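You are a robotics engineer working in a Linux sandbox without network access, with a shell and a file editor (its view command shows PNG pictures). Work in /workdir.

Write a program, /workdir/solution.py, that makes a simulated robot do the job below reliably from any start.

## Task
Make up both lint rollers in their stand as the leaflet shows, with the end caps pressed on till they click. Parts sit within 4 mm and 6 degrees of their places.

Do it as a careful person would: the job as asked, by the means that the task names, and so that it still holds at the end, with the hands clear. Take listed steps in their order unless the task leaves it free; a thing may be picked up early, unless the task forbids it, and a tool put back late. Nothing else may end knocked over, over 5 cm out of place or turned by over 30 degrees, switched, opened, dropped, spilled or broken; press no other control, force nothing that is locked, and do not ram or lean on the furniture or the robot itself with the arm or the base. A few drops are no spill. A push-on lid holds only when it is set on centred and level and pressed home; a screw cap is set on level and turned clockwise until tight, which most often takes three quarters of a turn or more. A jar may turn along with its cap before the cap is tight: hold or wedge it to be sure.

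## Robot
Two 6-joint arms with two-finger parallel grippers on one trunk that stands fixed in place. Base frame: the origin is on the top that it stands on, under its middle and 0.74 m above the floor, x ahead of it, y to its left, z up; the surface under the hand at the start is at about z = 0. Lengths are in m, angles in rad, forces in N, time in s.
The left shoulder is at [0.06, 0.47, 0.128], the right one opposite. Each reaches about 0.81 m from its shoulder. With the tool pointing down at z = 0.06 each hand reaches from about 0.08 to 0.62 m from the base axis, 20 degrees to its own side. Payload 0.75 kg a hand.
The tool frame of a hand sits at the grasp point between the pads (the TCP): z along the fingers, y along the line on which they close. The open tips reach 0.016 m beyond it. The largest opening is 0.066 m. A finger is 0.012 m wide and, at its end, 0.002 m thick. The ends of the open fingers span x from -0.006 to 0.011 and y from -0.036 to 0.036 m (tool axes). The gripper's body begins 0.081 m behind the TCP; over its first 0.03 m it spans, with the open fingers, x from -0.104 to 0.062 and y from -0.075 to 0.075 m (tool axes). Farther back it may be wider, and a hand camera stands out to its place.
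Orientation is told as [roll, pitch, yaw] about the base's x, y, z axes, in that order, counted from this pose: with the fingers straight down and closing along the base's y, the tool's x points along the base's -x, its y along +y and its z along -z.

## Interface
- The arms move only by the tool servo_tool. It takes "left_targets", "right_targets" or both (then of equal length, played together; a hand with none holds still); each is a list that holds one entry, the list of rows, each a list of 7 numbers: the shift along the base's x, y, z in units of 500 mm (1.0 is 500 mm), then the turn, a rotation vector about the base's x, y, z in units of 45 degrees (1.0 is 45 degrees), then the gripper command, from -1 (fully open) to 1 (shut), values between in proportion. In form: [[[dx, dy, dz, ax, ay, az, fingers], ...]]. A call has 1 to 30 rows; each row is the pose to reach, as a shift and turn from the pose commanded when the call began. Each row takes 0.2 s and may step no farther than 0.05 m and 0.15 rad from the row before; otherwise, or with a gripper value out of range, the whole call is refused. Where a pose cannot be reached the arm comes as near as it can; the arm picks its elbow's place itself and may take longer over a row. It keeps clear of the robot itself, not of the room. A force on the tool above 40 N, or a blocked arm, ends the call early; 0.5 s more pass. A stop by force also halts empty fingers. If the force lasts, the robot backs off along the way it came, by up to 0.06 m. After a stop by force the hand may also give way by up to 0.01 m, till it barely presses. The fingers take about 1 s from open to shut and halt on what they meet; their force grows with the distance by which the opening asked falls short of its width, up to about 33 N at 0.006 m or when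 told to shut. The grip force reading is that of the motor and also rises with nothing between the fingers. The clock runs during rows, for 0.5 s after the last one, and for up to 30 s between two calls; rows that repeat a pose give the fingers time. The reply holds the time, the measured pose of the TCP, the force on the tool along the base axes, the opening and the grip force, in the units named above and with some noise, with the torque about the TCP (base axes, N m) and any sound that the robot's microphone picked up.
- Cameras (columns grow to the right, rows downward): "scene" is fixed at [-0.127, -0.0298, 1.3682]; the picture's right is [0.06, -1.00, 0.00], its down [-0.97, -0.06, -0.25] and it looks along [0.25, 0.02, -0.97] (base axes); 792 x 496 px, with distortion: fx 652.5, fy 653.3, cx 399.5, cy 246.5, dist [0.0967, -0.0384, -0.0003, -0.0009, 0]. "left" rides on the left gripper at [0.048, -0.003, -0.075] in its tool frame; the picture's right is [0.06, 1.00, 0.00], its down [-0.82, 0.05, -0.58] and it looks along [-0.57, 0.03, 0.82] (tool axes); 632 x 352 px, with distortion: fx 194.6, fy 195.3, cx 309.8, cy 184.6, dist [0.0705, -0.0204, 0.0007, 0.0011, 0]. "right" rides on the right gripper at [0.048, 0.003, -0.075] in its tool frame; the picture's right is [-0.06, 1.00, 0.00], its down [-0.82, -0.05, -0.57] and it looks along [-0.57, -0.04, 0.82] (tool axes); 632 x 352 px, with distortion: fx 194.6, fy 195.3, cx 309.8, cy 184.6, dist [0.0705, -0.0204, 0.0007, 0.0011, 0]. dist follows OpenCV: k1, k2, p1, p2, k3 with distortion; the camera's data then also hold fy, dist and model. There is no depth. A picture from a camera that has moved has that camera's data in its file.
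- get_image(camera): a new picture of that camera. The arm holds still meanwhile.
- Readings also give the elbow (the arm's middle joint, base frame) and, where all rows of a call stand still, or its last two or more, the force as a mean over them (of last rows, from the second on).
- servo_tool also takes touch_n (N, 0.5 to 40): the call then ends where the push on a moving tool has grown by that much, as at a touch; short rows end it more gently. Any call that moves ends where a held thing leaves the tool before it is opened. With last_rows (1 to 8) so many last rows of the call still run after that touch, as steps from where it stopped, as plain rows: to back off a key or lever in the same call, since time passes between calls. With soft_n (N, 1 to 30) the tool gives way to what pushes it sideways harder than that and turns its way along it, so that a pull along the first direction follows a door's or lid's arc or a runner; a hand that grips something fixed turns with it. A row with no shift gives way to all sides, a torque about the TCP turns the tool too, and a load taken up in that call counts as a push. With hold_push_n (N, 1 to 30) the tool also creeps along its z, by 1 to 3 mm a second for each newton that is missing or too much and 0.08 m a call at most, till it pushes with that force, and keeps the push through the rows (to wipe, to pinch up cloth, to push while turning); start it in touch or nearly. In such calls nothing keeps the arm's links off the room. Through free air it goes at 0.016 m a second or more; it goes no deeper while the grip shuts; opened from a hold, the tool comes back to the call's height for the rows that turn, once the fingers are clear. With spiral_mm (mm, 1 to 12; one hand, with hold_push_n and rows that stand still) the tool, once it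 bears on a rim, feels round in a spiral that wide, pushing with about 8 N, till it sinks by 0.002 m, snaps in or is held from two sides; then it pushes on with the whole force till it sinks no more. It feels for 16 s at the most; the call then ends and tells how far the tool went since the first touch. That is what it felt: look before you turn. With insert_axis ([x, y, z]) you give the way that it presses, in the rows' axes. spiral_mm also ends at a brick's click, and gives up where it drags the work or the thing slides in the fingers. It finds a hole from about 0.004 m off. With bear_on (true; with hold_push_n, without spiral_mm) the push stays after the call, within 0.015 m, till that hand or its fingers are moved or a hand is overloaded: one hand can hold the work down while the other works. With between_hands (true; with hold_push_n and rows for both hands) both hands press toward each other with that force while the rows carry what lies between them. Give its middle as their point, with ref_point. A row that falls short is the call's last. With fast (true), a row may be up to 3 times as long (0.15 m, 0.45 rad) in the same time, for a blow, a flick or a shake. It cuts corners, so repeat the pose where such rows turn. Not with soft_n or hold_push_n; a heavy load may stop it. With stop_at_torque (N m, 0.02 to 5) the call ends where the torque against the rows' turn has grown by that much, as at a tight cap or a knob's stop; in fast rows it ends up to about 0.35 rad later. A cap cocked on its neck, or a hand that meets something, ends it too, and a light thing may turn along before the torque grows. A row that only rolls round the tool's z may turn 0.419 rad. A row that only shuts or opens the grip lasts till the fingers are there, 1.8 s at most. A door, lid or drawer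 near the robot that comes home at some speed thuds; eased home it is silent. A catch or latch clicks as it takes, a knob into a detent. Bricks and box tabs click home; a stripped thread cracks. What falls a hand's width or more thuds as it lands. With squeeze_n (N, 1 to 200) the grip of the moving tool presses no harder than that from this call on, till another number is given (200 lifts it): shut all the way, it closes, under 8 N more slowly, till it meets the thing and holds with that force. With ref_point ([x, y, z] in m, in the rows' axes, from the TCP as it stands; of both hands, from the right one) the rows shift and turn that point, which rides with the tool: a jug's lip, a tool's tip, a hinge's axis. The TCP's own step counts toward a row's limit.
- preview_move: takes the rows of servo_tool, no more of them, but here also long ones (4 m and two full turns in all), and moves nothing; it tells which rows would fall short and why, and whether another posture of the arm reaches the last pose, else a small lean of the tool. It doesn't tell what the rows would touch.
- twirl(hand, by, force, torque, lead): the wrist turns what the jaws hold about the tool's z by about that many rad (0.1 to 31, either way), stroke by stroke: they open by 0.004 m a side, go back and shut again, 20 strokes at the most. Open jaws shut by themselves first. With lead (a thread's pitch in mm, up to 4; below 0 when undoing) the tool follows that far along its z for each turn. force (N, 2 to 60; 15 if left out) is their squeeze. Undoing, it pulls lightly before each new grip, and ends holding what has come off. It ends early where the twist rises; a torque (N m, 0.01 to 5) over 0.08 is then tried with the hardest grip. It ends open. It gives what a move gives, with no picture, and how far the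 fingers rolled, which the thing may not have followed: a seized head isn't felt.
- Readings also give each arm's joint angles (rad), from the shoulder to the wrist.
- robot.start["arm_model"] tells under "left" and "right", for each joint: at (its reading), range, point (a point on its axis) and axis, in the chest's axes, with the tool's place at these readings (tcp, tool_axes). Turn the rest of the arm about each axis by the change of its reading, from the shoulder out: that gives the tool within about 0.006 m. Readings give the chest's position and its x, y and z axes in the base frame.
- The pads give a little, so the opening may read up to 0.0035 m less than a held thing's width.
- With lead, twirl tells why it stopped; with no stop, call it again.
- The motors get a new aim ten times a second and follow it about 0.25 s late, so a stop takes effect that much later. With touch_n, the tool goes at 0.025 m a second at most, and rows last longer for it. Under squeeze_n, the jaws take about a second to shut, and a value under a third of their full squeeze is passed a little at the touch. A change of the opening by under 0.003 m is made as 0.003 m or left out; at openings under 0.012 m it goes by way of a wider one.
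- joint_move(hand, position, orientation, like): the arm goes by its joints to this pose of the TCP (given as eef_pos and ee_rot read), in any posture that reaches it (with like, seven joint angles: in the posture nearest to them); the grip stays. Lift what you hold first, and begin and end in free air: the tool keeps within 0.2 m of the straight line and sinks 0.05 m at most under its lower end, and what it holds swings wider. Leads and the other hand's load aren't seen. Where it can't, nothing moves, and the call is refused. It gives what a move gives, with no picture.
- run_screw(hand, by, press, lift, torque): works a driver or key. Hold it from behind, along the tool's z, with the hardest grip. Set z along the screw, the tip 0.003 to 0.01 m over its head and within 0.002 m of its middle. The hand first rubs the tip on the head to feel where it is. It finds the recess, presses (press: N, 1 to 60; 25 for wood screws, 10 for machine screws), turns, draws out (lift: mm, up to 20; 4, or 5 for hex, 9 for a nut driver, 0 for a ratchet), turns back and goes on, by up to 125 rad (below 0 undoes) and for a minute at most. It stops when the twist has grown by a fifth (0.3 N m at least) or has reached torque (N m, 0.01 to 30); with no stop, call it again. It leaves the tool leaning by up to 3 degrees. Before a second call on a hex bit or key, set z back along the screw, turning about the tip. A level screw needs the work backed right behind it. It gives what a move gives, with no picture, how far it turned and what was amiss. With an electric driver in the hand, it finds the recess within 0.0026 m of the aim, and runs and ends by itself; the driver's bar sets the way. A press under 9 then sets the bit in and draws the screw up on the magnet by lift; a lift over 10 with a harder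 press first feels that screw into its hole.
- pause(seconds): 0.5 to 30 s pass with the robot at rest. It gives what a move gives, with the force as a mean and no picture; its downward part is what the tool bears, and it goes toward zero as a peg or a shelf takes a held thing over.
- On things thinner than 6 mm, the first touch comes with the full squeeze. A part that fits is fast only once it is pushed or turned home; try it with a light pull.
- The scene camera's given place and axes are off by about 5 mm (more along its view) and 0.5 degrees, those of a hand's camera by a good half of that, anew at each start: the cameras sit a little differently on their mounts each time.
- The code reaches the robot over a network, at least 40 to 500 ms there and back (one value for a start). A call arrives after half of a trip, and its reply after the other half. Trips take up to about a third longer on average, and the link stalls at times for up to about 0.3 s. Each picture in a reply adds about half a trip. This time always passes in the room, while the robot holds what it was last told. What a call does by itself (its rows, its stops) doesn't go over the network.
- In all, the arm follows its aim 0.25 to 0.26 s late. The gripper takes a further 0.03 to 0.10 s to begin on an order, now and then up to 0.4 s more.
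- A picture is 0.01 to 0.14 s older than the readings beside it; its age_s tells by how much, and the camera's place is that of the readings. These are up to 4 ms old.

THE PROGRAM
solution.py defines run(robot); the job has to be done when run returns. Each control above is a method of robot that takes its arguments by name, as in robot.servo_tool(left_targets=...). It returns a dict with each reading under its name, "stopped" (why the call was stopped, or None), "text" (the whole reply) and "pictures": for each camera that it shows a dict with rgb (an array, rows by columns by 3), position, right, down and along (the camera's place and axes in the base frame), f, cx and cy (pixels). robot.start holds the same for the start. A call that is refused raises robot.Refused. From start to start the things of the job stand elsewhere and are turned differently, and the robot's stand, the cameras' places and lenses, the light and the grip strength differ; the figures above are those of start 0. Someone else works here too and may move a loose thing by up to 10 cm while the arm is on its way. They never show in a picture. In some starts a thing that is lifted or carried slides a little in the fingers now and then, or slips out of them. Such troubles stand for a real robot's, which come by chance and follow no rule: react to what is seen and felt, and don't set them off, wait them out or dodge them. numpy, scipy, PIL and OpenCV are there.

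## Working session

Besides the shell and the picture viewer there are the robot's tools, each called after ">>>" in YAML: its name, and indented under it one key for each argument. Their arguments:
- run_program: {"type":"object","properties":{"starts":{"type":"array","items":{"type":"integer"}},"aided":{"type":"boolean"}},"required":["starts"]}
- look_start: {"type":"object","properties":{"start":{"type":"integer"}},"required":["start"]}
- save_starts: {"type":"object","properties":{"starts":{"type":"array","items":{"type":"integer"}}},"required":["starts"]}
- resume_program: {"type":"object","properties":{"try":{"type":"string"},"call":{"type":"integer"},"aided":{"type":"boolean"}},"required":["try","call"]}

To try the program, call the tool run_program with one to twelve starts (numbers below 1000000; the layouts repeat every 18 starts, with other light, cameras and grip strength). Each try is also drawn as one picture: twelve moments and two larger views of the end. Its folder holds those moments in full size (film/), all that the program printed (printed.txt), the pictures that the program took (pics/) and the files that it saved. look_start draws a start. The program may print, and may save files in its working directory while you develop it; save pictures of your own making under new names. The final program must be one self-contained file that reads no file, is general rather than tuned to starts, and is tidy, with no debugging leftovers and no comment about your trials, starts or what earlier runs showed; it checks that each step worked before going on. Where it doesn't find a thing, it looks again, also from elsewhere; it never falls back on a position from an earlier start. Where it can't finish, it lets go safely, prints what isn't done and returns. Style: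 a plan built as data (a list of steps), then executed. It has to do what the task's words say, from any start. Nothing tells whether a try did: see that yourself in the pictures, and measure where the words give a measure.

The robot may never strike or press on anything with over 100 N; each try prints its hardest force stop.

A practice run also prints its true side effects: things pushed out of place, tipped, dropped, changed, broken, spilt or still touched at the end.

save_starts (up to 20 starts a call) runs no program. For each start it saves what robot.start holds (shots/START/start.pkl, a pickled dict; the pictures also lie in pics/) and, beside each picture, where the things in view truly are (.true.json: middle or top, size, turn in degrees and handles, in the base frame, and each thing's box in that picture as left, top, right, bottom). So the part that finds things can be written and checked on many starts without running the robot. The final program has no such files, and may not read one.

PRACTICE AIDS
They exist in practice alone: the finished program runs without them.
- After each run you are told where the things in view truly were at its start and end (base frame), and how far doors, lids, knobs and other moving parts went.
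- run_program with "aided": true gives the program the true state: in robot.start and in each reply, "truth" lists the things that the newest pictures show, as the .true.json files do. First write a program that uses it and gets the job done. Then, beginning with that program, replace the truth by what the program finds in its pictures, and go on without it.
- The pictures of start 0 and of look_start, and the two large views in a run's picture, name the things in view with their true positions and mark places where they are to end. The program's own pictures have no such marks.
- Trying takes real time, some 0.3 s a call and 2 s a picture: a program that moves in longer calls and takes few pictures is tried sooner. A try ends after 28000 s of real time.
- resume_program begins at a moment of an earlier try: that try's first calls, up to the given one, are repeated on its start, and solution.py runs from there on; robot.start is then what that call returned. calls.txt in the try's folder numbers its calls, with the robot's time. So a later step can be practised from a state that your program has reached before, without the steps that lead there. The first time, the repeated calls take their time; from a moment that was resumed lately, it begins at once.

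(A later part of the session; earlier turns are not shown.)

>>> run_program:
  starts: [154,155,156,157,158,159,160,161,162,163,164,165]
  aided: true

```text
start 154: the program ran to its end; ended at 641 s after 435 calls; force stops 0; side effects: none; picture: runs/027_start154/film.png
truly, at the start (base frame, m): pink roller handle middle [0.263, -0.181, 0.03], turned -90.0 degrees; short sticky roll middle [0.38, -0.304, 0.04], turned 90.0 degrees; white roller handle middle [0.267, 0.219, 0.037], turned -90.0 degrees; blue spool middle [0.213, 0.353, 0.059], turned 100.0 degrees; long sticky roll middle [0.365, 0.448, 0.019], turned -176.0 degrees; clear roller cover middle [0.183, -0.042, 0.073], turned 96.0 degrees; pink end cap middle [0.298, -0.262, 0.016], turned 18.0 degrees; white end cap middle [0.118, 0.244, 0.014], turned 101.0 degrees; roller stand middle [0.265, 0.018, 0.031], turned -90.0 degrees; lint roller leaflet middle [0.535, 0.018, 0.133], turned -90.0 degrees; red felt board middle [0.265, 0.018, 0.019], turned -90.0 degrees
truly, at the end (base frame, m): pink roller handle middle [0.266, -0.027, 0.094], turned -24.0 degrees; short sticky roll middle [0.266, -0.027, 0.128], turned -151.0 degrees; white roller handle middle [0.265, 0.06, 0.128], turned -129.0 degrees; blue spool middle [0.265, 0.06, 0.179], turned 11.0 degrees; long sticky roll middle [0.265, 0.06, 0.178], turned 165.0 degrees; clear roller cover middle [0.266, 0.06, 0.188], turned 112.0 degrees; pink end cap middle [0.266, -0.027, 0.17], turned 77.0 degrees; white end cap middle [0.265, 0.06, 0.239], turned -153.0 degrees; pink t-shirt middle [0.334, -0.506, 0.041], its own corners (two of the hem, then the upper outer ends) [[0.415, -0.51, 0.006], [0.329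, -0.529, 0.006], [0.314, -0.424, 0.015], [0.392, -0.565, 0.01]], the middle of its top edge [0.239, -0.453, 0.006], 16% lying open; small washing tub middle [0.34, -0.502, 0.045], turned 90.0 degrees; lint roller leaflet middle [0.535, 0.018, 0.133], turned -90.0 degrees; roller stand middle [0.265, 0.018, 0.031], turned -90.0 degrees
Both rollers are made up.

start 155: the program ran to its end; ended at 857 s after 508 calls; force stops 0; side effects: none; picture: runs/027_start155/film.png
truly, at the start (base frame, m): pink roller handle middle [0.313, -0.231, 0.03], turned -90.0 degrees; short sticky roll middle [0.424, -0.414, 0.032], turned -68.0 degrees; white roller handle middle [0.317, 0.169, 0.037], turned -90.0 degrees; blue spool middle [0.224, 0.287, 0.059], turned 50.0 degrees; long sticky roll middle [0.151, 0.298, 0.05], turned -47.0 degrees; clear roller cover middle [0.32, -0.414, 0.065], turned -123.0 degrees; pink end cap middle [0.165, -0.13, 0.013], turned 118.0 degrees; white end cap middle [0.4, 0.356, 0.008], turned 154.0 degrees; roller stand middle [0.315, -0.032, 0.031], turned -90.0 degrees; red felt board middle [0.315, -0.032, 0.019], turned -90.0 degrees; lint roller leaflet middle [0.575, 0.001, 0.133], turned -89.0 degrees
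truly, at the end (base frame, m): pink roller handle middle [0.316, -0.077, 0.094], turned -70.0 degrees; short sticky roll middle [0.315, -0.077, 0.128], turned 49.0 degrees; white roller handle middle [0.315, 0.009, 0.128], turned -133.0 degrees; long sticky roll middle [0.315, 0.009, 0.178], turned -137.0 degrees; clear roller cover middle [0.315, 0.01, 0.188], turned -2.0 degrees; pink end cap middle [0.316, -0.077, 0.17], turned 28.0 degrees; white end cap middle [0.315, 0.009, 0.239], turned 70.0 degrees; pink t-shirt middle [0.384, -0.556, 0.041], its own corners (two of the hem, then the upper outer ends) [[0.465, -0.56, 0.006], [0.379, -0.579, 0.006], [0.364, -0.474, 0.015], [0.442, -0.615, 0.01]], the middle of its top edge [0.289, -0.503, 0.006], 16% lying open; small washing tub middle [0.39, -0.552, 0.045], turned 90.0 degrees; roller stand middle [0.315, -0.032, 0.031], turned -90.0 degrees; red felt board middle [0.315, -0.032, 0.019], turned -90.0 degrees; lint roller leaflet middle [0.575, 0.001, 0.133], turned -89.0 degrees
Fitting the white cap: the white cap is not where it was.
Both rollers are made up.

start 156: the program ran to its end; ended at 680 s after 448 calls; force stops 0; side effects: none; picture: runs/027_start156/film.png
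truly, at the start (base frame, m): pink roller handle middle [0.312, -0.181, 0.03], turned -90.0 degrees; short sticky roll middle [0.188, -0.191, 0.04], turned 103.0 degrees; white roller handle middle [0.317, 0.219, 0.037], turned -90.0 degrees; blue spool middle [0.278, 0.361, 0.059], turned -147.0 degrees; long sticky roll middle [0.326, 0.283, 0.058], turned -99.0 degrees; clear roller cover middle [0.442, -0.313, 0.073], turned 28.0 degrees; pink end cap middle [0.359, -0.368, 0.008], turned -35.0 degrees; white end cap middle [0.188, 0.051, 0.016], turned -59.0 degrees; roller stand middle [0.315, 0.018, 0.031], turned -90.0 degrees; red felt board middle [0.315, 0.018, 0.019], turned -90.0 degrees; lint roller leaflet middle [0.585, 0.018, 0.133], turned -90.0 degrees; pink t-shirt middle [0.384, -0.506, 0.041], its own corners (two of the hem, then the upper outer ends) [[0.465, -0.51, 0.006], [0.379, -0.529, 0.006], [0.363, -0.424, 0.015], [0.442, -0.565, 0.01]], the middle of its top edge [0.289, -0.453, 0.006], 16% lying open; small washing tub middle [0.39, -0.502, 0.045], turned 90.0 degrees
truly, at the end (base frame, m): pink roller handle middle [0.315, -0.027, 0.094], turned -83.0 degrees; short sticky roll middle [0.315, -0.027, 0.128], turned 135.0 degrees; white roller handle middle [0.315, 0.059, 0.128], turned -174.0 degrees; long sticky roll middle [0.314, 0.059, 0.178], turned 170.0 degrees; clear roller cover middle [0.315, 0.06, 0.188], turned 134.0 degrees; pink end cap middle [0.315, -0.027, 0.17], turned 71.0 degrees; white end cap middle [0.315, 0.059, 0.239], turned -74.0 degrees; pink t-shirt middle [0.384, -0.506, 0.041], its own corners (two of the hem, then the upper outer ends) [[0.465, -0.51, 0.006], [0.379, -0.529, 0.006], [0.363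, -0.424, 0.015], [0.442, -0.565, 0.01]], the middle of its top edge [0.289, -0.453, 0.006], 16% lying open; small washing tub middle [0.39, -0.502, 0.045], turned 90.0 degrees; roller stand middle [0.315, 0.018, 0.031], turned -90.0 degrees; lint roller leaflet middle [0.585, 0.018, 0.133], turned -90.0 degrees; red felt board middle [0.315, 0.018, 0.019], turned -90.0 degrees
Both rollers are made up.

start 157: the program ran to its end; ended at 625 s after 452 calls; force stops 0; side effects: none; picture: runs/027_start157/film.png
truly, at the start (base frame, m): pink roller handle middle [0.262, -0.231, 0.03], turned -90.0 degrees; short sticky roll middle [0.213, -0.3, 0.04], turned -105.0 degrees; white roller handle middle [0.267, 0.169, 0.037], turned -90.0 degrees; blue spool middle [0.306, 0.349, 0.051], turned 164.0 degrees; long sticky roll middle [0.376, 0.305, 0.058], turned 70.0 degrees; clear roller cover middle [0.146, -0.086, 0.073], turned 143.0 degrees; pink end cap middle [0.106, -0.216, 0.008], turned 120.0 degrees; white end cap middle [0.17, 0.281, 0.016], turned 154.0 degrees; roller stand middle [0.265, -0.032, 0.031], turned -90.0 degrees; red felt board middle [0.265, -0.032, 0.019], turned -90.0 degrees; lint roller leaflet middle [0.526, -0.017, 0.133], turned -88.0 degrees; pink t-shirt middle [0.334, -0.556, 0.041], its own corners (two of the hem, then the upper outer ends) [[0.415, -0.56, 0.006], [0.329, -0.579, 0.006], [0.313, -0.474, 0.015], [0.392, -0.615, 0.01]], the middle of its top edge [0.239, -0.503, 0.006], 16% lying open; small washing tub middle [0.34, -0.552, 0.045], turned 90.0 degrees
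truly, at the end (base frame, m): pink roller handle middle [0.266, -0.078, 0.094], turned -9.0 degrees; short sticky roll middle [0.266, -0.079, 0.128], turned -154.0 degrees; white roller handle middle [0.266, 0.01, 0.128], turned -161.0 degrees; long sticky roll middle [0.265, 0.009, 0.178], turned -22.0 degrees; clear roller cover middle [0.265, 0.009, 0.188], turned 177.0 degrees; pink end cap middle [0.266, -0.078, 0.17], turned 133.0 degrees; white end cap middle [0.266, 0.01, 0.239], turned 63.0 degrees; pink t-shirt middle [0.334, -0.556, 0.041], its own corners (two of the hem, then the upper outer ends) [[0.415, -0.56, 0.006], [0.329, -0.579, 0.006], [0.313, -0.474, 0.015], [0.392, -0.615, 0.01]], the middle of its top edge [0.239, -0.503, 0.006], 16% lying open; small washing tub middle [0.34, -0.552, 0.045], turned 90.0 degrees; lint roller leaflet middle [0.526, -0.017, 0.133], turned -88.0 degrees; roller stand middle [0.265, -0.032, 0.031], turned -90.0 degrees; red felt board middle [0.265, -0.032, 0.019], turned -90.0 degrees
Both rollers are made up.

start 158: the program ran to its end; ended at 724 s after 515 calls; force stops 0; side effects: none; picture: runs/027_start158/film.png
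truly, at the start (base frame, m): pink roller handle middle [0.212, -0.181, 0.03], turned -90.0 degrees; short sticky roll middle [0.222, -0.254, 0.04], turned -11.0 degrees; white roller handle middle [0.217, 0.219, 0.037], turned -90.0 degrees; blue spool middle [0.291, 0.309, 0.059], turned -43.0 degrees; long sticky roll middle [0.312, 0.456, 0.02], turned -179.0 degrees; clear roller cover middle [0.1, -0.021, 0.073], turned 11.0 degrees; pink end cap middle [0.34, -0.32, 0.016], turned -179.0 degrees; white end cap middle [0.099, 0.068, 0.016], turned 93.0 degrees; pink t-shirt middle [0.284, -0.506, 0.041], its own corners (two of the hem, then the upper outer ends) [[0.365, -0.51, 0.006], [0.279, -0.529, 0.006], [0.263, -0.424, 0.015], [0.342, -0.565, 0.01]], the middle of its top edge [0.189, -0.453, 0.006], 16% lying open; small washing tub middle [0.29, -0.502, 0.045], turned 90.0 degrees; roller stand middle [0.215, 0.018, 0.031], turned -90.0 degrees; lint roller leaflet middle [0.482, -0.04, 0.133], turned -89.0 degrees; red felt board middle [0.215, 0.018, 0.019], turned -90.0 degrees
truly, at the end (base frame, m): pink roller handle middle [0.214, -0.027, 0.094], turned 8.0 degrees; short sticky roll middle [0.215, -0.027, 0.128], turned 65.0 degrees; white roller handle middle [0.214, 0.06, 0.128], turned -172.0 degrees; long sticky roll middle [0.215, 0.062, 0.178], turned 165.0 degrees; clear roller cover middle [0.215, 0.061, 0.188], turned 40.0 degrees; pink end cap middle [0.214, -0.027, 0.17], turned -74.0 degrees; white end cap middle [0.214, 0.06, 0.239], turned 48.0 degrees; pink t-shirt middle [0.284, -0.506, 0.041], its own corners (two of the hem, then the upper outer ends) [[0.365, -0.51, 0.006], [0.279, -0.529, 0.006], [0.263, -0.424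, 0.015], [0.342, -0.565, 0.01]], the middle of its top edge [0.189, -0.453, 0.006], 16% lying open; small washing tub middle [0.29, -0.502, 0.045], turned 90.0 degrees; lint roller leaflet middle [0.482, -0.04, 0.133], turned -89.0 degrees
Fitting the long roll: the long roll has been moved.
Both rollers are made up.

start 159: the program ran to its end; ended at 663 s after 437 calls; force stops 0; side effects: none; picture: runs/027_start159/film.png
truly, at the start (base frame, m): pink roller handle middle [0.263, -0.231, 0.03], turned -90.0 degrees; short sticky roll middle [0.273, -0.325, 0.04], turned -19.0 degrees; white roller handle middle [0.267, 0.169, 0.037], turned -90.0 degrees; blue spool middle [0.41, 0.345, 0.051], turned -128.0 degrees; long sticky roll middle [0.126, 0.074, 0.058], turned -155.0 degrees; clear roller cover middle [0.327, -0.413, 0.065], turned -38.0 degrees; pink end cap middle [0.325, -0.315, 0.016], turned 175.0 degrees; white end cap middle [0.421, 0.273, 0.012], turned 128.0 degrees; roller stand middle [0.265, -0.032, 0.031], turned -90.0 degrees; lint roller leaflet middle [0.53, -0.056, 0.133], turned -90.0 degrees; red felt board middle [0.265, -0.032, 0.019], turned -90.0 degrees; pink t-shirt middle [0.334, -0.556, 0.041], its own corners (two of the hem, then the upper outer ends) [[0.415, -0.56, 0.006], [0.329, -0.579, 0.006], [0.314, -0.474, 0.015], [0.392, -0.615, 0.01]], the middle of its top edge [0.239, -0.503, 0.006], 16% lying open; small washing tub middle [0.34, -0.552, 0.045], turned 90.0 degrees
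truly, at the end (base frame, m): pink roller handle middle [0.265, -0.078, 0.094], turned -53.0 degrees; short sticky roll middle [0.265, -0.079, 0.128], turned 73.0 degrees; white roller handle middle [0.265, 0.01, 0.128], turned -159.0 degrees; long sticky roll middle [0.266, 0.009, 0.178], turned 163.0 degrees; clear roller cover middle [0.265, 0.01, 0.188], turned 83.0 degrees; pink end cap middle [0.265, -0.078, 0.17], turned -65.0 degrees; white end cap middle [0.265, 0.01, 0.239], turned 55.0 degrees; pink t-shirt middle [0.334, -0.556, 0.041], its own corners (two of the hem, then the upper outer ends) [[0.415, -0.56, 0.006], [0.329, -0.579, 0.006], [0.314, -0.474, 0.015], [0.392, -0.615, 0.01]], the middle of its top edge [0.239, -0.503, 0.006], 16% lying open; small washing tub middle [0.34, -0.552, 0.045], turned 90.0 degrees; lint roller leaflet middle [0.53, -0.056, 0.133], turned -90.0 degrees; roller stand middle [0.265, -0.032, 0.031], turned -90.0 degrees
Both rollers are made up.

start 160: the program ran to its end; ended at 787 s after 439 calls; force stops 0; side effects: none; picture: runs/027_start160/film.png
truly, at the start (base frame, m): pink roller handle middle [0.363, -0.181, 0.03], turned -90.0 degrees; short sticky roll middle [0.347, -0.313, 0.04], turned 178.0 degrees; white roller handle middle [0.367, 0.219, 0.037], turned -90.0 degrees; blue spool middle [0.273, 0.122, 0.059], turned -109.0 degrees; long sticky roll middle [0.146, 0.027, 0.019], turned -84.0 degrees; clear roller cover middle [0.246, -0.223, 0.073], turned -177.0 degrees; pink end cap middle [0.255, -0.079, 0.016], turned -72.0 degrees; white end cap middle [0.41, 0.328, 0.016], turned 138.0 degrees; roller stand middle [0.365, 0.018, 0.031], turned -90.0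 degrees; red felt board middle [0.365, 0.018, 0.019], turned -90.0 degrees; lint roller leaflet middle [0.626, 0.025, 0.133], turned -88.0 degrees; pink t-shirt middle [0.434, -0.506, 0.041], its own corners (two of the hem, then the upper outer ends) [[0.515, -0.509, 0.006], [0.429, -0.529, 0.006], [0.414, -0.424, 0.015], [0.492, -0.565, 0.01]], the middle of its top edge [0.339, -0.452, 0.006], 16% lying open; small washing tub middle [0.44, -0.502, 0.045], turned 90.0 degrees
truly, at the end (base frame, m): pink roller handle middle [0.366, -0.029, 0.094], turned -23.0 degrees; short sticky roll middle [0.365, -0.029, 0.128], turned -45.0 degrees; white roller handle middle [0.365, 0.061, 0.128], turned 155.0 degrees; long sticky roll middle [0.365, 0.061, 0.178], turned -46.0 degrees; clear roller cover middle [0.365, 0.06, 0.188], turned -118.0 degrees; pink end cap middle [0.366, -0.029, 0.17], turned -88.0 degrees; white end cap middle [0.365, 0.061, 0.239], turned 62.0 degrees; pink t-shirt middle [0.434, -0.506, 0.041], its own corners (two of the hem, then the upper outer ends) [[0.515, -0.509, 0.006], [0.429, -0.529, 0.006], [0.414, -0.424, 0.015], [0.492, -0.565, 0.01]], the middle of its top edge [0.339, -0.452, 0.006], 16% lying open; small washing tub middle [0.44, -0.502, 0.045], turned 90.0 degrees; roller stand middle [0.365, 0.018, 0.031], turned -90.0 degrees; red felt board middle [0.365, 0.018, 0.019], turned -90.0 degrees
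Both rollers are made up.

start 161: the program ran to its end; ended at 928 s after 498 calls; force stops 0; side effects: none; picture: runs/027_start161/film.png
truly, at the start (base frame, m): pink roller handle middle [0.263, -0.181, 0.03], turned -90.0 degrees; short sticky roll middle [0.26, -0.281, 0.04], turned 104.0 degrees; white roller handle middle [0.267, 0.219, 0.037], turned -90.0 degrees; blue spool middle [0.222, 0.346, 0.059], turned 152.0 degrees; long sticky roll middle [0.141, 0.083, 0.058], turned 114.0 degrees; clear roller cover middle [0.278, -0.37, 0.065], turned 111.0 degrees; pink end cap middle [0.141, -0.191, 0.016], turned 0.0 degrees; white end cap middle [0.306, 0.328, 0.016], turned 59.0 degrees; roller stand middle [0.265, 0.018, 0.031], turned -90.0 degrees; red felt board middle [0.265, 0.018, 0.019], turned -90.0 degrees; lint roller leaflet middle [0.535, 0.018, 0.133], turned -90.0 degrees; pink t-shirt middle [0.334, -0.506, 0.041], its own corners (two of the hem, then the upper outer ends) [[0.415, -0.51, 0.006], [0.329, -0.529, 0.006], [0.314, -0.424, 0.015], [0.392, -0.565, 0.01]], the middle of its top edge [0.239, -0.453, 0.006], 16% lying open; small washing tub middle [0.34, -0.502, 0.045], turned 90.0 degrees
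truly, at the end (base frame, m): pink roller handle middle [0.265, -0.027, 0.094], turned -6.0 degrees; short sticky roll middle [0.265, -0.027, 0.128], turned 164.0 degrees; white roller handle middle [0.265, 0.06, 0.128], turned -174.0 degrees; long sticky roll middle [0.264, 0.06, 0.178], turned 101.0 degrees; clear roller cover middle [0.264, 0.061, 0.188], turned -114.0 degrees; pink end cap middle [0.265, -0.027, 0.17], turned 14.0 degrees; white end cap middle [0.265, 0.06, 0.239], turned -32.0 degrees; pink t-shirt middle [0.334, -0.506, 0.041], its own corners (two of the hem, then the upper outer ends) [[0.415, -0.51, 0.006], [0.329, -0.529, 0.006], [0.314, -0.424, 0.015], [0.392, -0.565, 0.01]], the middle of its top edge [0.239, -0.453, 0.006], 16% lying open; small washing tub middle [0.34, -0.502, 0.045], turned 90.0 degrees; lint roller leaflet middle [0.535, 0.018, 0.133], turned -90.0 degrees; roller stand middle [0.265, 0.018, 0.031], turned -90.0 degrees
Fitting the pink cap: a move of the right arm was refused: it found no way there; nothing moved.
Fitting the pink cap: the left arm refuses every way.
Both rollers are made up.

start 162: the program ran to its end; ended at 640 s after 457 calls; force stops 0; side effects: none; picture: runs/027_start162/film.png
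truly, at the start (base frame, m): pink roller handle middle [0.263, -0.231, 0.03], turned -90.0 degrees; short sticky roll middle [0.17, -0.04, 0.04], turned 31.0 degrees; white roller handle middle [0.267, 0.169, 0.037], turned -90.0 degrees; blue spool middle [0.397, 0.306, 0.059], turned -71.0 degrees; long sticky roll middle [0.158, 0.263, 0.058], turned -158.0 degrees; clear roller cover middle [0.279, -0.32, 0.073], turned -107.0 degrees; pink end cap middle [0.166, 0.027, 0.016], turned -60.0 degrees; white end cap middle [0.215, 0.106, 0.016], turned -172.0 degrees; roller stand middle [0.265, -0.032, 0.031], turned -90.0 degrees; lint roller leaflet middle [0.522, -0.033, 0.133], turned -89.0 degrees; red felt board middle [0.265, -0.032, 0.019], turned -90.0 degrees
truly, at the end (base frame, m): pink roller handle middle [0.265, -0.078, 0.094], turned -20.0 degrees; short sticky roll middle [0.264, -0.078, 0.128], turned 32.0 degrees; white roller handle middle [0.265, 0.01, 0.128], turned -177.0 degrees; long sticky roll middle [0.264, 0.009, 0.178], turned 125.0 degrees; clear roller cover middle [0.265, 0.01, 0.188], turned -17.0 degrees; pink end cap middle [0.265, -0.078, 0.17], turned -59.0 degrees; white end cap middle [0.265, 0.01, 0.239], turned -96.0 degrees; pink t-shirt middle [0.334, -0.556, 0.041], its own corners (two of the hem, then the upper outer ends) [[0.415, -0.56, 0.006], [0.329, -0.579, 0.006], [0.314, -0.474, 0.015], [0.392, -0.615, 0.01]], the middle of its top edge [0.239, -0.503, 0.006], 16% lying open; small washing tub middle [0.34, -0.552, 0.045], turned 90.0 degrees; lint roller leaflet middle [0.522, -0.033, 0.133], turned -89.0 degrees; roller stand middle [0.265, -0.032, 0.031], turned -90.0 degrees
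Both rollers are made up.

start 163: the program ran to its end; ended at 723 s after 433 calls; force stops 0; side effects: none; picture: runs/027_start163/film.png
truly, at the start (base frame, m): pink roller handle middle [0.263, -0.231, 0.03], turned -90.0 degrees; short sticky roll middle [0.255, -0.323, 0.04], turned 168.0 degrees; white roller handle middle [0.267, 0.169, 0.037], turned -90.0 degrees; blue spool middle [0.395, 0.293, 0.059], turned -150.0 degrees; long sticky roll middle [0.103, 0.301, 0.05], turned 158.0 degrees; clear roller cover middle [0.401, -0.334, 0.073], turned 118.0 degrees; pink end cap middle [0.114, -0.093, 0.013], turned 153.0 degrees; white end cap middle [0.171, 0.241, 0.016], turned 6.0 degrees; roller stand middle [0.265, -0.032, 0.031], turned -90.0 degrees; lint roller leaflet middle [0.531, -0.014, 0.133], turned -89.0 degrees; red felt board middle [0.265, -0.032, 0.019], turned -90.0 degrees
truly, at the end (base frame, m): pink roller handle middle [0.266, -0.077, 0.094], turned -53.0 degrees; short sticky roll middle [0.266, -0.077, 0.128], turned -102.0 degrees; white roller handle middle [0.265, 0.011, 0.128], turned -159.0 degrees; long sticky roll middle [0.266, 0.011, 0.178], turned -111.0 degrees; clear roller cover middle [0.265, 0.011, 0.188], turned -137.0 degrees; pink end cap middle [0.266, -0.077, 0.17], turned -130.0 degrees; white end cap middle [0.265, 0.011, 0.239], turned 66.0 degrees; pink t-shirt middle [0.334, -0.556, 0.041], its own corners (two of the hem, then the upper outer ends) [[0.415, -0.56, 0.006], [0.329, -0.579, 0.006], [0.314, -0.474, 0.015], [0.392, -0.615, 0.01]], the middle of its top edge [0.239, -0.503, 0.006], 16% lying open; small washing tub middle [0.34, -0.552, 0.045], turned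 90.0 degrees; lint roller leaflet middle [0.531, -0.014, 0.133], turned -89.0 degrees; roller stand middle [0.265, -0.032, 0.031], turned -90.0 degrees; red felt board middle [0.265, -0.032, 0.019], turned -90.0 degrees
Both rollers are made up.

start 164: the program ran to its end; ended at 683 s after 474 calls; force stops 0; side effects: none; picture: runs/027_start164/film.png
truly, at the start (base frame, m): pink roller handle middle [0.363, -0.231, 0.03], turned -90.0 degrees; short sticky roll middle [0.35, -0.351, 0.04], turned 178.0 degrees; white roller handle middle [0.367, 0.169, 0.037], turned -90.0 degrees; blue spool middle [0.235, 0.022, 0.059], turned 51.0 degrees; long sticky roll middle [0.446, 0.281, 0.058], turned 96.0 degrees; clear roller cover middle [0.426, -0.353, 0.073], turned 93.0 degrees; pink end cap middle [0.202, -0.079, 0.008], turned -134.0 degrees; white end cap middle [0.214, 0.204, 0.013], turned 176.0 degrees; roller stand middle [0.365, -0.032, 0.031], turned -90.0 degrees; red felt board middle [0.365, -0.032, 0.019], turned -90.0 degrees; lint roller leaflet middle [0.622, -0.037, 0.133], turned -90.0 degrees
truly, at the end (base frame, m): pink roller handle middle [0.366, -0.077, 0.094], turned -53.0 degrees; short sticky roll middle [0.366, -0.078, 0.128], turned -106.0 degrees; white roller handle middle [0.366, 0.011, 0.128], turned -164.0 degrees; long sticky roll middle [0.367, 0.01, 0.178], turned 1.0 degrees; clear roller cover middle [0.366, 0.011, 0.188], turned -161.0 degrees; pink end cap middle [0.366, -0.077, 0.17], turned -121.0 degrees; white end cap middle [0.366, 0.011, 0.239], turned -165.0 degrees; pink t-shirt middle [0.434, -0.556, 0.041], its own corners (two of the hem, then the upper outer ends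) [[0.515, -0.559, 0.006], [0.429, -0.579, 0.006], [0.414, -0.474, 0.015], [0.492, -0.615, 0.01]], the middle of its top edge [0.339, -0.502, 0.006], 16% lying open; small washing tub middle [0.44, -0.552, 0.045], turned 90.0 degrees; roller stand middle [0.365, -0.032, 0.031], turned -90.0 degrees; red felt board middle [0.365, -0.032, 0.019], turned -90.0 degrees; lint roller leaflet middle [0.622, -0.037, 0.133], turned -90.0 degrees
Fitting the white cap: the white cap has been moved.
Both rollers are made up.

start 165: the program ran to its end; ended at 691 s after 432 calls; force stops 0; side effects: none; picture: runs/027_start165/film.png
truly, at the start (base frame, m): pink roller handle middle [0.362, -0.181, 0.03], turned -90.0 degrees; short sticky roll middle [0.325, -0.369, 0.032], turned 31.0 degrees; white roller handle middle [0.367, 0.219, 0.037], turned -90.0 degrees; blue spool middle [0.269, 0.336, 0.059], turned 16.0 degrees; long sticky roll middle [0.268, 0.12, 0.058], turned 26.0 degrees; clear roller cover middle [0.406, -0.272, 0.073], turned -56.0 degrees; pink end cap middle [0.526, -0.324, 0.008], turned -2.0 degrees; white end cap middle [0.497, 0.315, 0.016], turned -146.0 degrees; roller stand middle [0.365, 0.018, 0.031], turned -90.0 degrees; red felt board middle [0.365, 0.018, 0.019], turned -90.0 degrees; lint roller leaflet middle [0.631, 0.02, 0.133], turned -91.0 degrees; pink t-shirt middle [0.434, -0.506, 0.041], its own corners (two of the hem, then the upper outer ends) [[0.515, -0.51, 0.006], [0.429, -0.529, 0.006], [0.413, -0.424, 0.015], [0.492, -0.565, 0.01]], the middle of its top edge [0.339, -0.453, 0.006], 16% lying open; small washing tub middle [0.44, -0.502, 0.045], turned 90.0 degrees
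truly, at the end (base frame, m): pink roller handle middle [0.365, -0.029, 0.094], turned -40.0 degrees; short sticky roll middle [0.365, -0.029, 0.128], turned 121.0 degrees; white roller handle middle [0.365, 0.059, 0.128], turned 156.0 degrees; long sticky roll middle [0.365, 0.058, 0.178], turned -18.0 degrees; clear roller cover middle [0.365, 0.059, 0.188], turned 34.0 degrees; pink end cap middle [0.365, -0.029, 0.17], turned 117.0 degrees; white end cap middle [0.365, 0.059, 0.239], turned 139.0 degrees; pink t-shirt middle [0.434, -0.506, 0.041], its own corners (two of the hem, then the upper outer ends) [[0.515, -0.51, 0.006], [0.429, -0.529, 0.006], [0.413, -0.424, 0.015], [0.492, -0.565, 0.01]], the middle of its top edge [0.339, -0.453, 0.006], 16% lying open; small washing tub middle [0.44, -0.502, 0.045], turned 90.0 degrees; roller stand middle [0.365, 0.018, 0.031], turned -90.0 degrees; red felt board middle [0.365, 0.018, 0.019], turned -90.0 degrees
Both rollers are made up.
```

```bash
cd /workdir && ls && wc -l parts/*.py && grep -n -i "TROUBLE\|refus" runs/027_start161/out.txt | head -20
```

```text
build.py
calls.py
dump.py
exp13.py
exp_ends.py
exp_survey.py
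exp_tap.py
final_v1.py
lint.py
moves.py
parts
pics
reg.pkl
reg2.pkl
runs
shots
slides.py
snaps.py
solution.py
src
start0
state72.pkl
stub_aided.py
stub_drop.py
stub_test.py
summ.py
t1.py
t10.py
t11.py
t12.py
t13.py
t14.py
t15.py
t16.py
t2.py
t20.py
t21.py
t22.py
t23.py
t24.py
t25.py
t26.py
t27.py
t28.py
t29.py
t3.py
t30.py
t31.py
t32.py
t33.py
t34.py
t35.py
t36.py
t37.py
t38.py
t39.py
t4.py
t40.py
t41.py
t42.py
t43.py
t44.py
t45.py
t46.py
t47.py
t48.py
t49.py
t5.py
t50.py
t51.py
t52.py
t53.py
t54.py
t55.py
t56.py
t57.py
t58.py
t59.py
t6.py
t60.py
t61.py
t62.py
t63.py
t64.py
t65.py
t66.py
t67.py
t68.py
t69.py
t7.py
t70.py
t71.py
t72.py
t73.py
t74.py
t75.py
t76.py
t8.py
t9.py
truth.py
  149 parts/10_geometry.py
  228 parts/20_shapes.py
  302 parts/30_fit.py
   74 parts/40_kinematics.py
  260 parts/50_arm.py
  195 parts/60_planning.py
  214 parts/70_search.py
  226 parts/75_bench.py
  358 parts/80_work.py
 2006 total
126:164 TROUBLE a move of the right arm was refused: it found no way there; nothing moved
129:184 TROUBLE the left arm refuses every way
```

```bash
cd /workdir && cat parts/80_work.py
```

```text
# ---------------------------------------------------------------------------------------------
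# The work
# ---------------------------------------------------------------------------------------------

# Heights count up from the bottom of the hole: where the part's foot meets what it goes onto, and where it ends.
Step = namedtuple("Step", "part hole onto mouth seat clicks")
PLAN = [
    Step("pink handle", "TRAVEL", None, Stand.depth, 0.0, False),
    Step("short roll", "TRAVEL", "pink handle", 0.146, 0.080, False),
    Step("pink cap", "TRAVEL", "pink handle", 0.155, 0.146, True),
    Step("white handle", "HOME", None, Stand.depth, 0.0, False),
    Step("spool", "HOME", "white handle", 0.224, 0.112, False),
    Step("long roll", "HOME", "spool", 0.214, 0.112, False),
    Step("white cap", "HOME", "white handle", 0.224, 0.215, True),
    Step("cover", "HOME", "white cap", 0.231, 0.107, False),
]
TRIES = 7


class Fitting:
    """One step of the plan, with what it takes to get over mishaps."""

    def __init__(self, bench, step):
        self.bench, self.step, self.part = bench, step, bench.found[step.part]
        self.roller = [bench.found[done.part] for done in PLAN[:PLAN.index(step)] if done.hole == step.hole]
        self.beneath, self.carrier = [bench.stand, *self.roller], [*self.roller, bench.stand][0]
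        self.arm, self.origin, self.goes, self.travel = bench.arms[0], None, 0, step.mouth - step.seat
        bench.seats = {step.part: Thing(step.part, self.guide @ pose(p=Z * step.seat))}
        bench.seats[step.part].attach(self.carrier)
        bench.false_alarms.clear()
        for arm in bench.arms:
            arm.sounds.clear()

    @property
    def watcher(self):
        return self.bench.other(self.arm)

    @property
    def hole(self):
        return self.bench.stand.world @ pose(p=[0, Stand.holes[self.step.hole][0], Stand.height - Stand.depth])

    @property
    def seat(self):
        return self.hole @ pose(p=Z * self.step.seat)

    @property
    def guide(self):
        """The frame along whose z the part has to slide on."""
        if not self.roller:
            return self.hole
        handle, onto = self.roller[0].world, self.bench.found[self.step.onto]
        return handle @ pose(p=flat(apply(inv(handle), onto.at(onto.shape.height))))

    @property
    def foot(self):
        return apply(inv(self.guide), self.part.at(0))

    @property
    def clicked(self):
        return any("snap" in sound or "click" in sound for arm in self.bench.arms for sound in arm.sounds)

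    def obstacles(self, arm):
        """What an arm has to give room while it handles the part."""
        other = self.bench.other(arm)
        return [*self.bench.obstacles(self.part, *self.beneath, *self.bench.ground), as_obstacle(other, parked(other))]

    # Seeing

    def tell_ends(self):
        """Looks into both ends of a part that lies on its side, to tell which of them is the closed one."""
        bench, part, views = self.bench, self.part, []
        for end in (part.at(0), part.at(part.shape.height)):
            options = [(arm, *viewpoints(arm, end, 0.15, 35, [end - part.middle], [
                *self.obstacles(arm), part, *self.beneath, *bench.ground])) for arm in bench.arms]
            arm, joints, costs = min(options, key=lambda option: option[2].min())
            with suppress(Trouble):
                bench.park(bench.other(arm))
                arm.set_grip(WIDEST)
                bench.go(arm, cheapest(joints, costs, "there is nowhere to look from"))
                views.append(bench.look(arm))
        fit_resting(views, part, bench.things, bench.board, [2 * MM])
        turn_right_way(views, part, bench.things)

    def sight(self, scales):
        """Looks where the resting part is now."""
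        part, view, was = self.part, self.bench.look(self.arm), self.part.middle
        spread = np.array([[2, 2, 0.4], [0.6, 0.6, 3 * length(flat(part.axis))]]) * [[MM], [DEG]]
        best_fit([view], part, self.bench.things, [spread * scale for scale in scales], Z * part.shape.height / 2)
        share, _ = likeness([view], part, self.bench.things)
        note("sight", part.name, (part.middle - was) * 1e3, part.axis, share, _)  # dev
        snap("sight " + part.name, [view], [part], self.bench.things)  # dev
        if share < 0.38 - 0.02 * self.arm.setbacks or length(part.middle - was) > 8 * MM:
            raise Trouble(f"the {part.name} is not where it was")

    def measure(self, scales=(1,)):
        """Sees with both hands' cameras how the part and the roller under it stand."""
        bench, arm, part, roller = self.bench, self.arm, self.part, self.roller
        views = [bench.look(self.watcher), bench.look(arm)]
        views[1].attach(arm.hand)
        was = part.T  # dev
        pivot = Z * inv(part.T)[2, 3] if arm.held else Z * part.shape.height / 2
        spread = np.array([[2, 0.7, 2], [1.2, 3.5, 1.2]] if arm.held else [[1, 1, 2], [1, 1, 0]]) * [[MM], [DEG]]
        best_fit(views, part, bench.things, [spread * scale for scale in scales], pivot)
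        if likeness(views, part, bench.things)[0] < 0.45:
            note("WIDER", likeness(views, part, bench.things))  # dev
            best_fit(views, part, bench.things, [spread * scale for scale in (0.3, 2, 3, 4, 6)], pivot)
        for each in roller[1:]:
            each.T = pose(p=Z * each.T[2, 3])
        loose = [Loose(bench.stand, LEVEL * 0.5 * MM, Z * 0.3 * DEG)]
        loose += [Loose(handle, LEVEL * 0.3 * MM, LEVEL * 1.3 * DEG, Z * 0.02) for handle in roller[:1]]
        Fit(views, self.beneath, loose, bench.things).search()
        loose += [Loose(each, LEVEL * 0.5 * MM, LEVEL * 0.2 * DEG, Z * each.shape.height / 2) for each in roller[1:]]
        loose += [Loose(part, *spread, pivot), *(Loose(frame, 0.8 * MM, 0.15 * DEG) for frame in (views[0], arm.hand))]
        Fit(views, [part, *self.beneath, bench.board], loose, bench.things).refine()
        self.coarse = self.foot  # dev
        if roller and self.foot[2] > self.step.mouth - 3 * MM:
            close_ups = [view.narrowed(apply(self.guide, Z * (self.step.mouth - 0.01)), 0.045) for view in views]
            Fit(close_ups, roller, [Loose(roller[0], 0, LEVEL * 0.6 * DEG, Z * 0.02)], bench.things).best_of(2)
        note("measure", part.name, "foot", self.foot * 1e3, "tilt", swing(self.guide[:3, 2], part.axis)[:2] / DEG, "change", difference(part.T, was) * 1e3, "like", *[likeness(views, t, bench.things)[0] for t in (part, *self.beneath)], [np.round(support([v], part, bench.things), 2).tolist() for v in views], "handle", *[x for t in roller[:1] for x in (apply(inv(self.hole), t.at(0)) * 1e3, t.axis[:2] / DEG)])  # dev
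        snap("measure " + part.name, views[::-1], [part, *roller, bench.stand], bench.things)  # dev
        if likeness(views, part, bench.things)[0] < 0.25:
            raise Trouble(f"the {part.name} does not show where it should")
        return views

    # Handling

    def best_transfer(self, part, seat, travel, any_grip=False):
        ground, beneath = self.bench.ground, self.beneath
        if part.parent:
            ground, beneath = ground + beneath, []
        ways = [plan_transfer(arm, part, seat, travel, self.obstacles(arm), ground, beneath, any_grip)
                for arm in self.bench.arms]
        return min(filter(None, ways), key=first, default=None)

    def free_places(self):
        """Poses in which the part can rest on the board with room round it, upright ones first."""
        bench, part, balls = self.bench, self.part, self.part.shape.balls()
        for k in [0] * 100 + [-1] * 300:
            place = [*random.uniform(-1, 1, 2) * Board.half, Board.height]
            seat = bench.board.world @ shifted(random.choice(SPINS), place) @ RESTS[part.name][k].pose
            room = gap((apply(seat, balls[:, :3])[None], balls[:, 3]), bench.obstacles(part, *bench.ground))
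            if room > 0.02 and not astride(Thing(part.name, seat), bench.board):
                yield seat

    def take(self):
        bench, part = self.bench, self.part
        bench.check()
        if abs(part.axis[2]) < 0.5 and part.name in (*CAPS, "cover"):
            self.tell_ends()
        way = self.best_transfer(part, self.seat, self.travel)
        if not way:
            self.move_clear()
            raise Trouble(f"the {part.name} had to be laid where it can be gripped")
        if way.reverse:
            part.T = part.T @ reversal(part)
        self.pick_up(way)

    def move_clear(self):
        """Moves the part, by any grip, to where and how it can be taken for fitting."""
        for place in self.free_places():
            handy = self.best_transfer(Thing(self.part.name, place), self.seat, self.travel)
            way = handy and handy.cost < 8 and self.best_transfer(self.part, place, LIFT, any_grip=True)
            if way:
                self.pick_up(way)
                return self.set_down([place])
        raise Trouble(f"no hand can get at the {self.part.name}")

    def take_hold(self, way):
        bench, part = self.bench, self.part
        note("plan", part.name, way.arm.side, way.cost, "slope", np.arcsin(-way.grip[2, 2]) / DEG, "h", way.grip[2, 3] * 1e3, way.joints)  # dev
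        arm = self.arm = way.arm
        bench.park(self.watcher)
        arm.set_grip(opening_for(part))
        bench.go(arm, way.joints, wary=True)
        self.sight((1, 3))
        arm.glide(backed(part.world @ way.grip, 6 * MM), 6 * MM)
        self.sight((1,))
        arm.settle(part.world @ way.grip, 1.2 * MM)
        note("at grip", difference(arm.hand.T, part.world @ way.grip) * 1e3)  # dev
        arm.set_grip(0, GRIPS[part.name].squeeze)
        width = 2 * part.shape.radius_at(min(way.grip[2, 3], part.shape.height - 2 * MM))
        if abs(width - 2 * MM - arm.opening) > 3.5 * MM:
            raise Trouble(f"the fingers missed the {part.name}")
        arm.hold(part)
        bench.outlines.pop(part.name, None)

    def pick_up(self, way):
        self.take_hold(way)
        self.origin, self.goes = self.part.world, 0
        self.arm.glide(shifted(self.arm.hand.T, Z * LIFT), 6 * MM)

    def tool_for(self, guide, height):
        """The pose of the tool that has the part on the z axis of guide, with its foot at a height."""
        foot = self.part.at(0)
        upright = turned(self.arm.hand.T, swing(self.part.axis, guide[:3, 2]), foot)
        return shifted(upright, apply(guide, Z * height) - foot)

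    def bring(self):
        """Carries the part to over its place, and brings the other hand to watch from the side."""
        bench, arm, travel = self.bench, self.arm, self.travel
        self.goes += 1
        room = self.obstacles(arm), [*bench.ground, *self.beneath]
        way = plan_give(arm, self.seat, travel, *room)
        bench.park(self.watcher)
        bench.go(arm, way[0], wary=True)
        mouth, side = apply(self.guide, Z * (self.step.mouth + 0.005)), arm.hand.T[:3, 1]
        joints, costs = viewpoints(self.watcher, mouth, 0.17, 15 if self.roller else 40, [side, -side],
                                   [*bench.obstacles(), as_obstacle(arm, way)])
        self.watcher.set_grip(WIDEST)
        bench.go(self.watcher, cheapest(joints, costs, "there is nowhere to watch from"), wary=True)
        bench.check(*self.measure((1, 2, 4)))
        way_on = ways_down(self.tool_for(self.hole, self.step.seat), travel)[None]
        cheapest(*rate(arm, way_on, opening_for(self.part), *room, 2 * SLACK), f"the {self.part.name} has slid")

    def start_on(self):
        """Lines the part up just over the mouth and lowers it a little; where it catches, lifts it and aims anew."""
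        arm, mouth = self.arm, self.step.mouth
        for aside in (0 * X, 0 * X, *spokes(5)[[0, 2, 4, 1, 3]] * self.goes * 1.2 * MM):
            for _ in range(3):
                arm.settle(shifted(self.tool_for(self.guide, mouth + 4 * MM), aside), 0.7 * MM, self.part.T[:3, 3])
                self.measure()
                if length(flat(self.part.at(0) - aside - apply(self.guide, Z * mouth))) < 1.1 * MM:
                    break
            arm.glide(shifted(self.tool_for(self.guide, mouth - 7 * MM), aside), 1.5 * MM)
            self.measure()
            if self.foot[2] < mouth - 3.3 * MM and length(flat(self.foot)) < 4 * MM or self.clicked:
                return
            note("CAUGHT")  # dev
            self.lift_to(mouth + 7 * MM)
        raise Trouble(f"the {self.part.name} does not start on")

    def lift_to(self, height):
        self.arm.glide(shifted(self.arm.hand.T, Z * max(height - self.foot[2], 0)), 3 * MM)

    def slide_home(self):
        seat = self.step.seat
        for _ in range(9):
            height = max(self.foot[2] - 0.03, seat - 2 * MM)
            self.arm.glide(self.tool_for(self.hole, height), 3 * MM)
            note("slide", self.foot * 1e3, height)  # dev
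            if self.foot[2] > height + 4 * MM or height < seat:
                self.measure((1, 2))
                if self.foot[2] < seat + 3.5 * MM:
                    return
        raise Trouble(f"the {self.part.name} does not slide home")

    def press_home(self):
        for force in (10, 15, 20, 25):
            if not self.clicked:
                self.arm.push(-Z * force, self.part.middle)
                note("pushed", force, self.clicked)  # dev

    def open_hand(self):
        self.arm.set_grip(opening_for(self.part))
        self.arm.glide(backed(self.arm.hand.T, STANDOFF), 8 * MM)

    def let_go(self):
        """Leaves the part on the roller, and sees that it sits in its place."""
        part, seat = self.part, self.step.seat
        if self.arm.held:
            self.arm.release()
        part.T = self.guide @ pose(p=Z * seat)
        self.open_hand()
        views = self.measure((1, 2))
        if likeness(views, part, self.bench.things)[0] < 0.4 or length(self.foot - Z * seat) > 5 * MM:
            raise Trouble(f"the {part.name} does not sit in its place")
        part.T = shifted(part.T, Z * (seat - self.foot[2]))
        part.attach(self.carrier)

    def press_again(self):
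        """Takes a fresh hold of a cap that sits loose on its pin, and presses it home."""
        way = self.best_transfer(self.part, self.seat, self.travel)
        if way:
            self.take_hold(way)
            self.press_home()
            self.let_go()
        if not self.clicked:
            raise Trouble(f"the {self.part.name} has not clicked")

    def put_back(self):
        """Sets the part down where it was taken from, unless the stand is there by now."""
        self.set_down([self.origin] if self.bench.stand.distance(self.origin[:3, 3]) > self.part.shape.radius else [])

    def set_down(self, places):
        """Sets the part down in the first of these poses that can be reached, or else where there is room."""
        bench, arm = self.bench, self.arm
        for seat in (*places, *self.free_places()):
            with suppress(Trouble):
                way = plan_give(arm, seat, LIFT, [*self.obstacles(arm), *self.beneath], bench.ground)
                break
        else:
            raise Trouble(f"there is nowhere to set the {self.part.name} down")
        bench.park(self.watcher)
        bench.go(arm, way[0])
        bench.look(arm)
        arm.glide(self.tool_for(seat, 0), 4 * MM)
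        arm.release().T = seat
        self.open_hand()

    def attempt(self):
        if self.arm.held and self.goes >= 2:
            self.put_back()
        if not self.part.parent:
            self.take()
        if self.arm.held:
            drive_home = self.press_home if self.step.clicks else self.slide_home
            for action in (self.bring, self.start_on, drive_home, self.let_go):
                action()
        if self.step.clicks and not self.clicked:
            self.press_again()

    def get_clear(self):
        """Gets the hand clear of the work after a mishap."""
        arm, part = self.arm, self.part
        with suppress(Trouble):
            arm.wait()
        over_roller = length(flat(self.foot)) < 0.015 and self.foot[2] < self.step.mouth + 0.012
        with suppress(Trouble):
            if part.rides_on(self.bench.stand):
                arm.glide(shifted(arm.hand.T, Z * HOVER), 6 * MM)
            elif over_roller and arm.held and not self.clicked:
                self.lift_to(self.step.mouth + HOVER)
            elif over_roller:
                self.let_go()
            elif not arm.held and part.distance(arm.hand.T[:3, 3]) < 0.02:
                self.open_hand()

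    def carry_out(self):
        try:
            for setbacks in range(TRIES):
                self.arm.setbacks = self.watcher.setbacks = setbacks
                try:
                    if setbacks:
                        self.bench.look_again(set() if self.part.parent else {self.part.name})
                    return self.attempt()
                except Trouble as trouble:
                    print(f"Fitting the {self.part.name}: {trouble}.")
                    note("TROUBLE", trouble)  # dev
                    self.get_clear()
            raise Trouble(f"the {self.part.name} could not be fitted")
        finally:
            if self.arm.held:
                self.put_back()


def run(robot):
    bench, to_do = Bench(robot), list(PLAN)
    try:
        bench.survey(set(SHAPES))
        while to_do:
            Fitting(bench, to_do[0]).carry_out()
            to_do.pop(0)
        print("Both rollers are made up.")
    except Trouble as trouble:
        print(f"Stopped, as {trouble}. Not fitted: {', '.join(step.part for step in to_do)}.")
    for arm in bench.arms:
        with suppress(Trouble):
            bench.park(arm)
```

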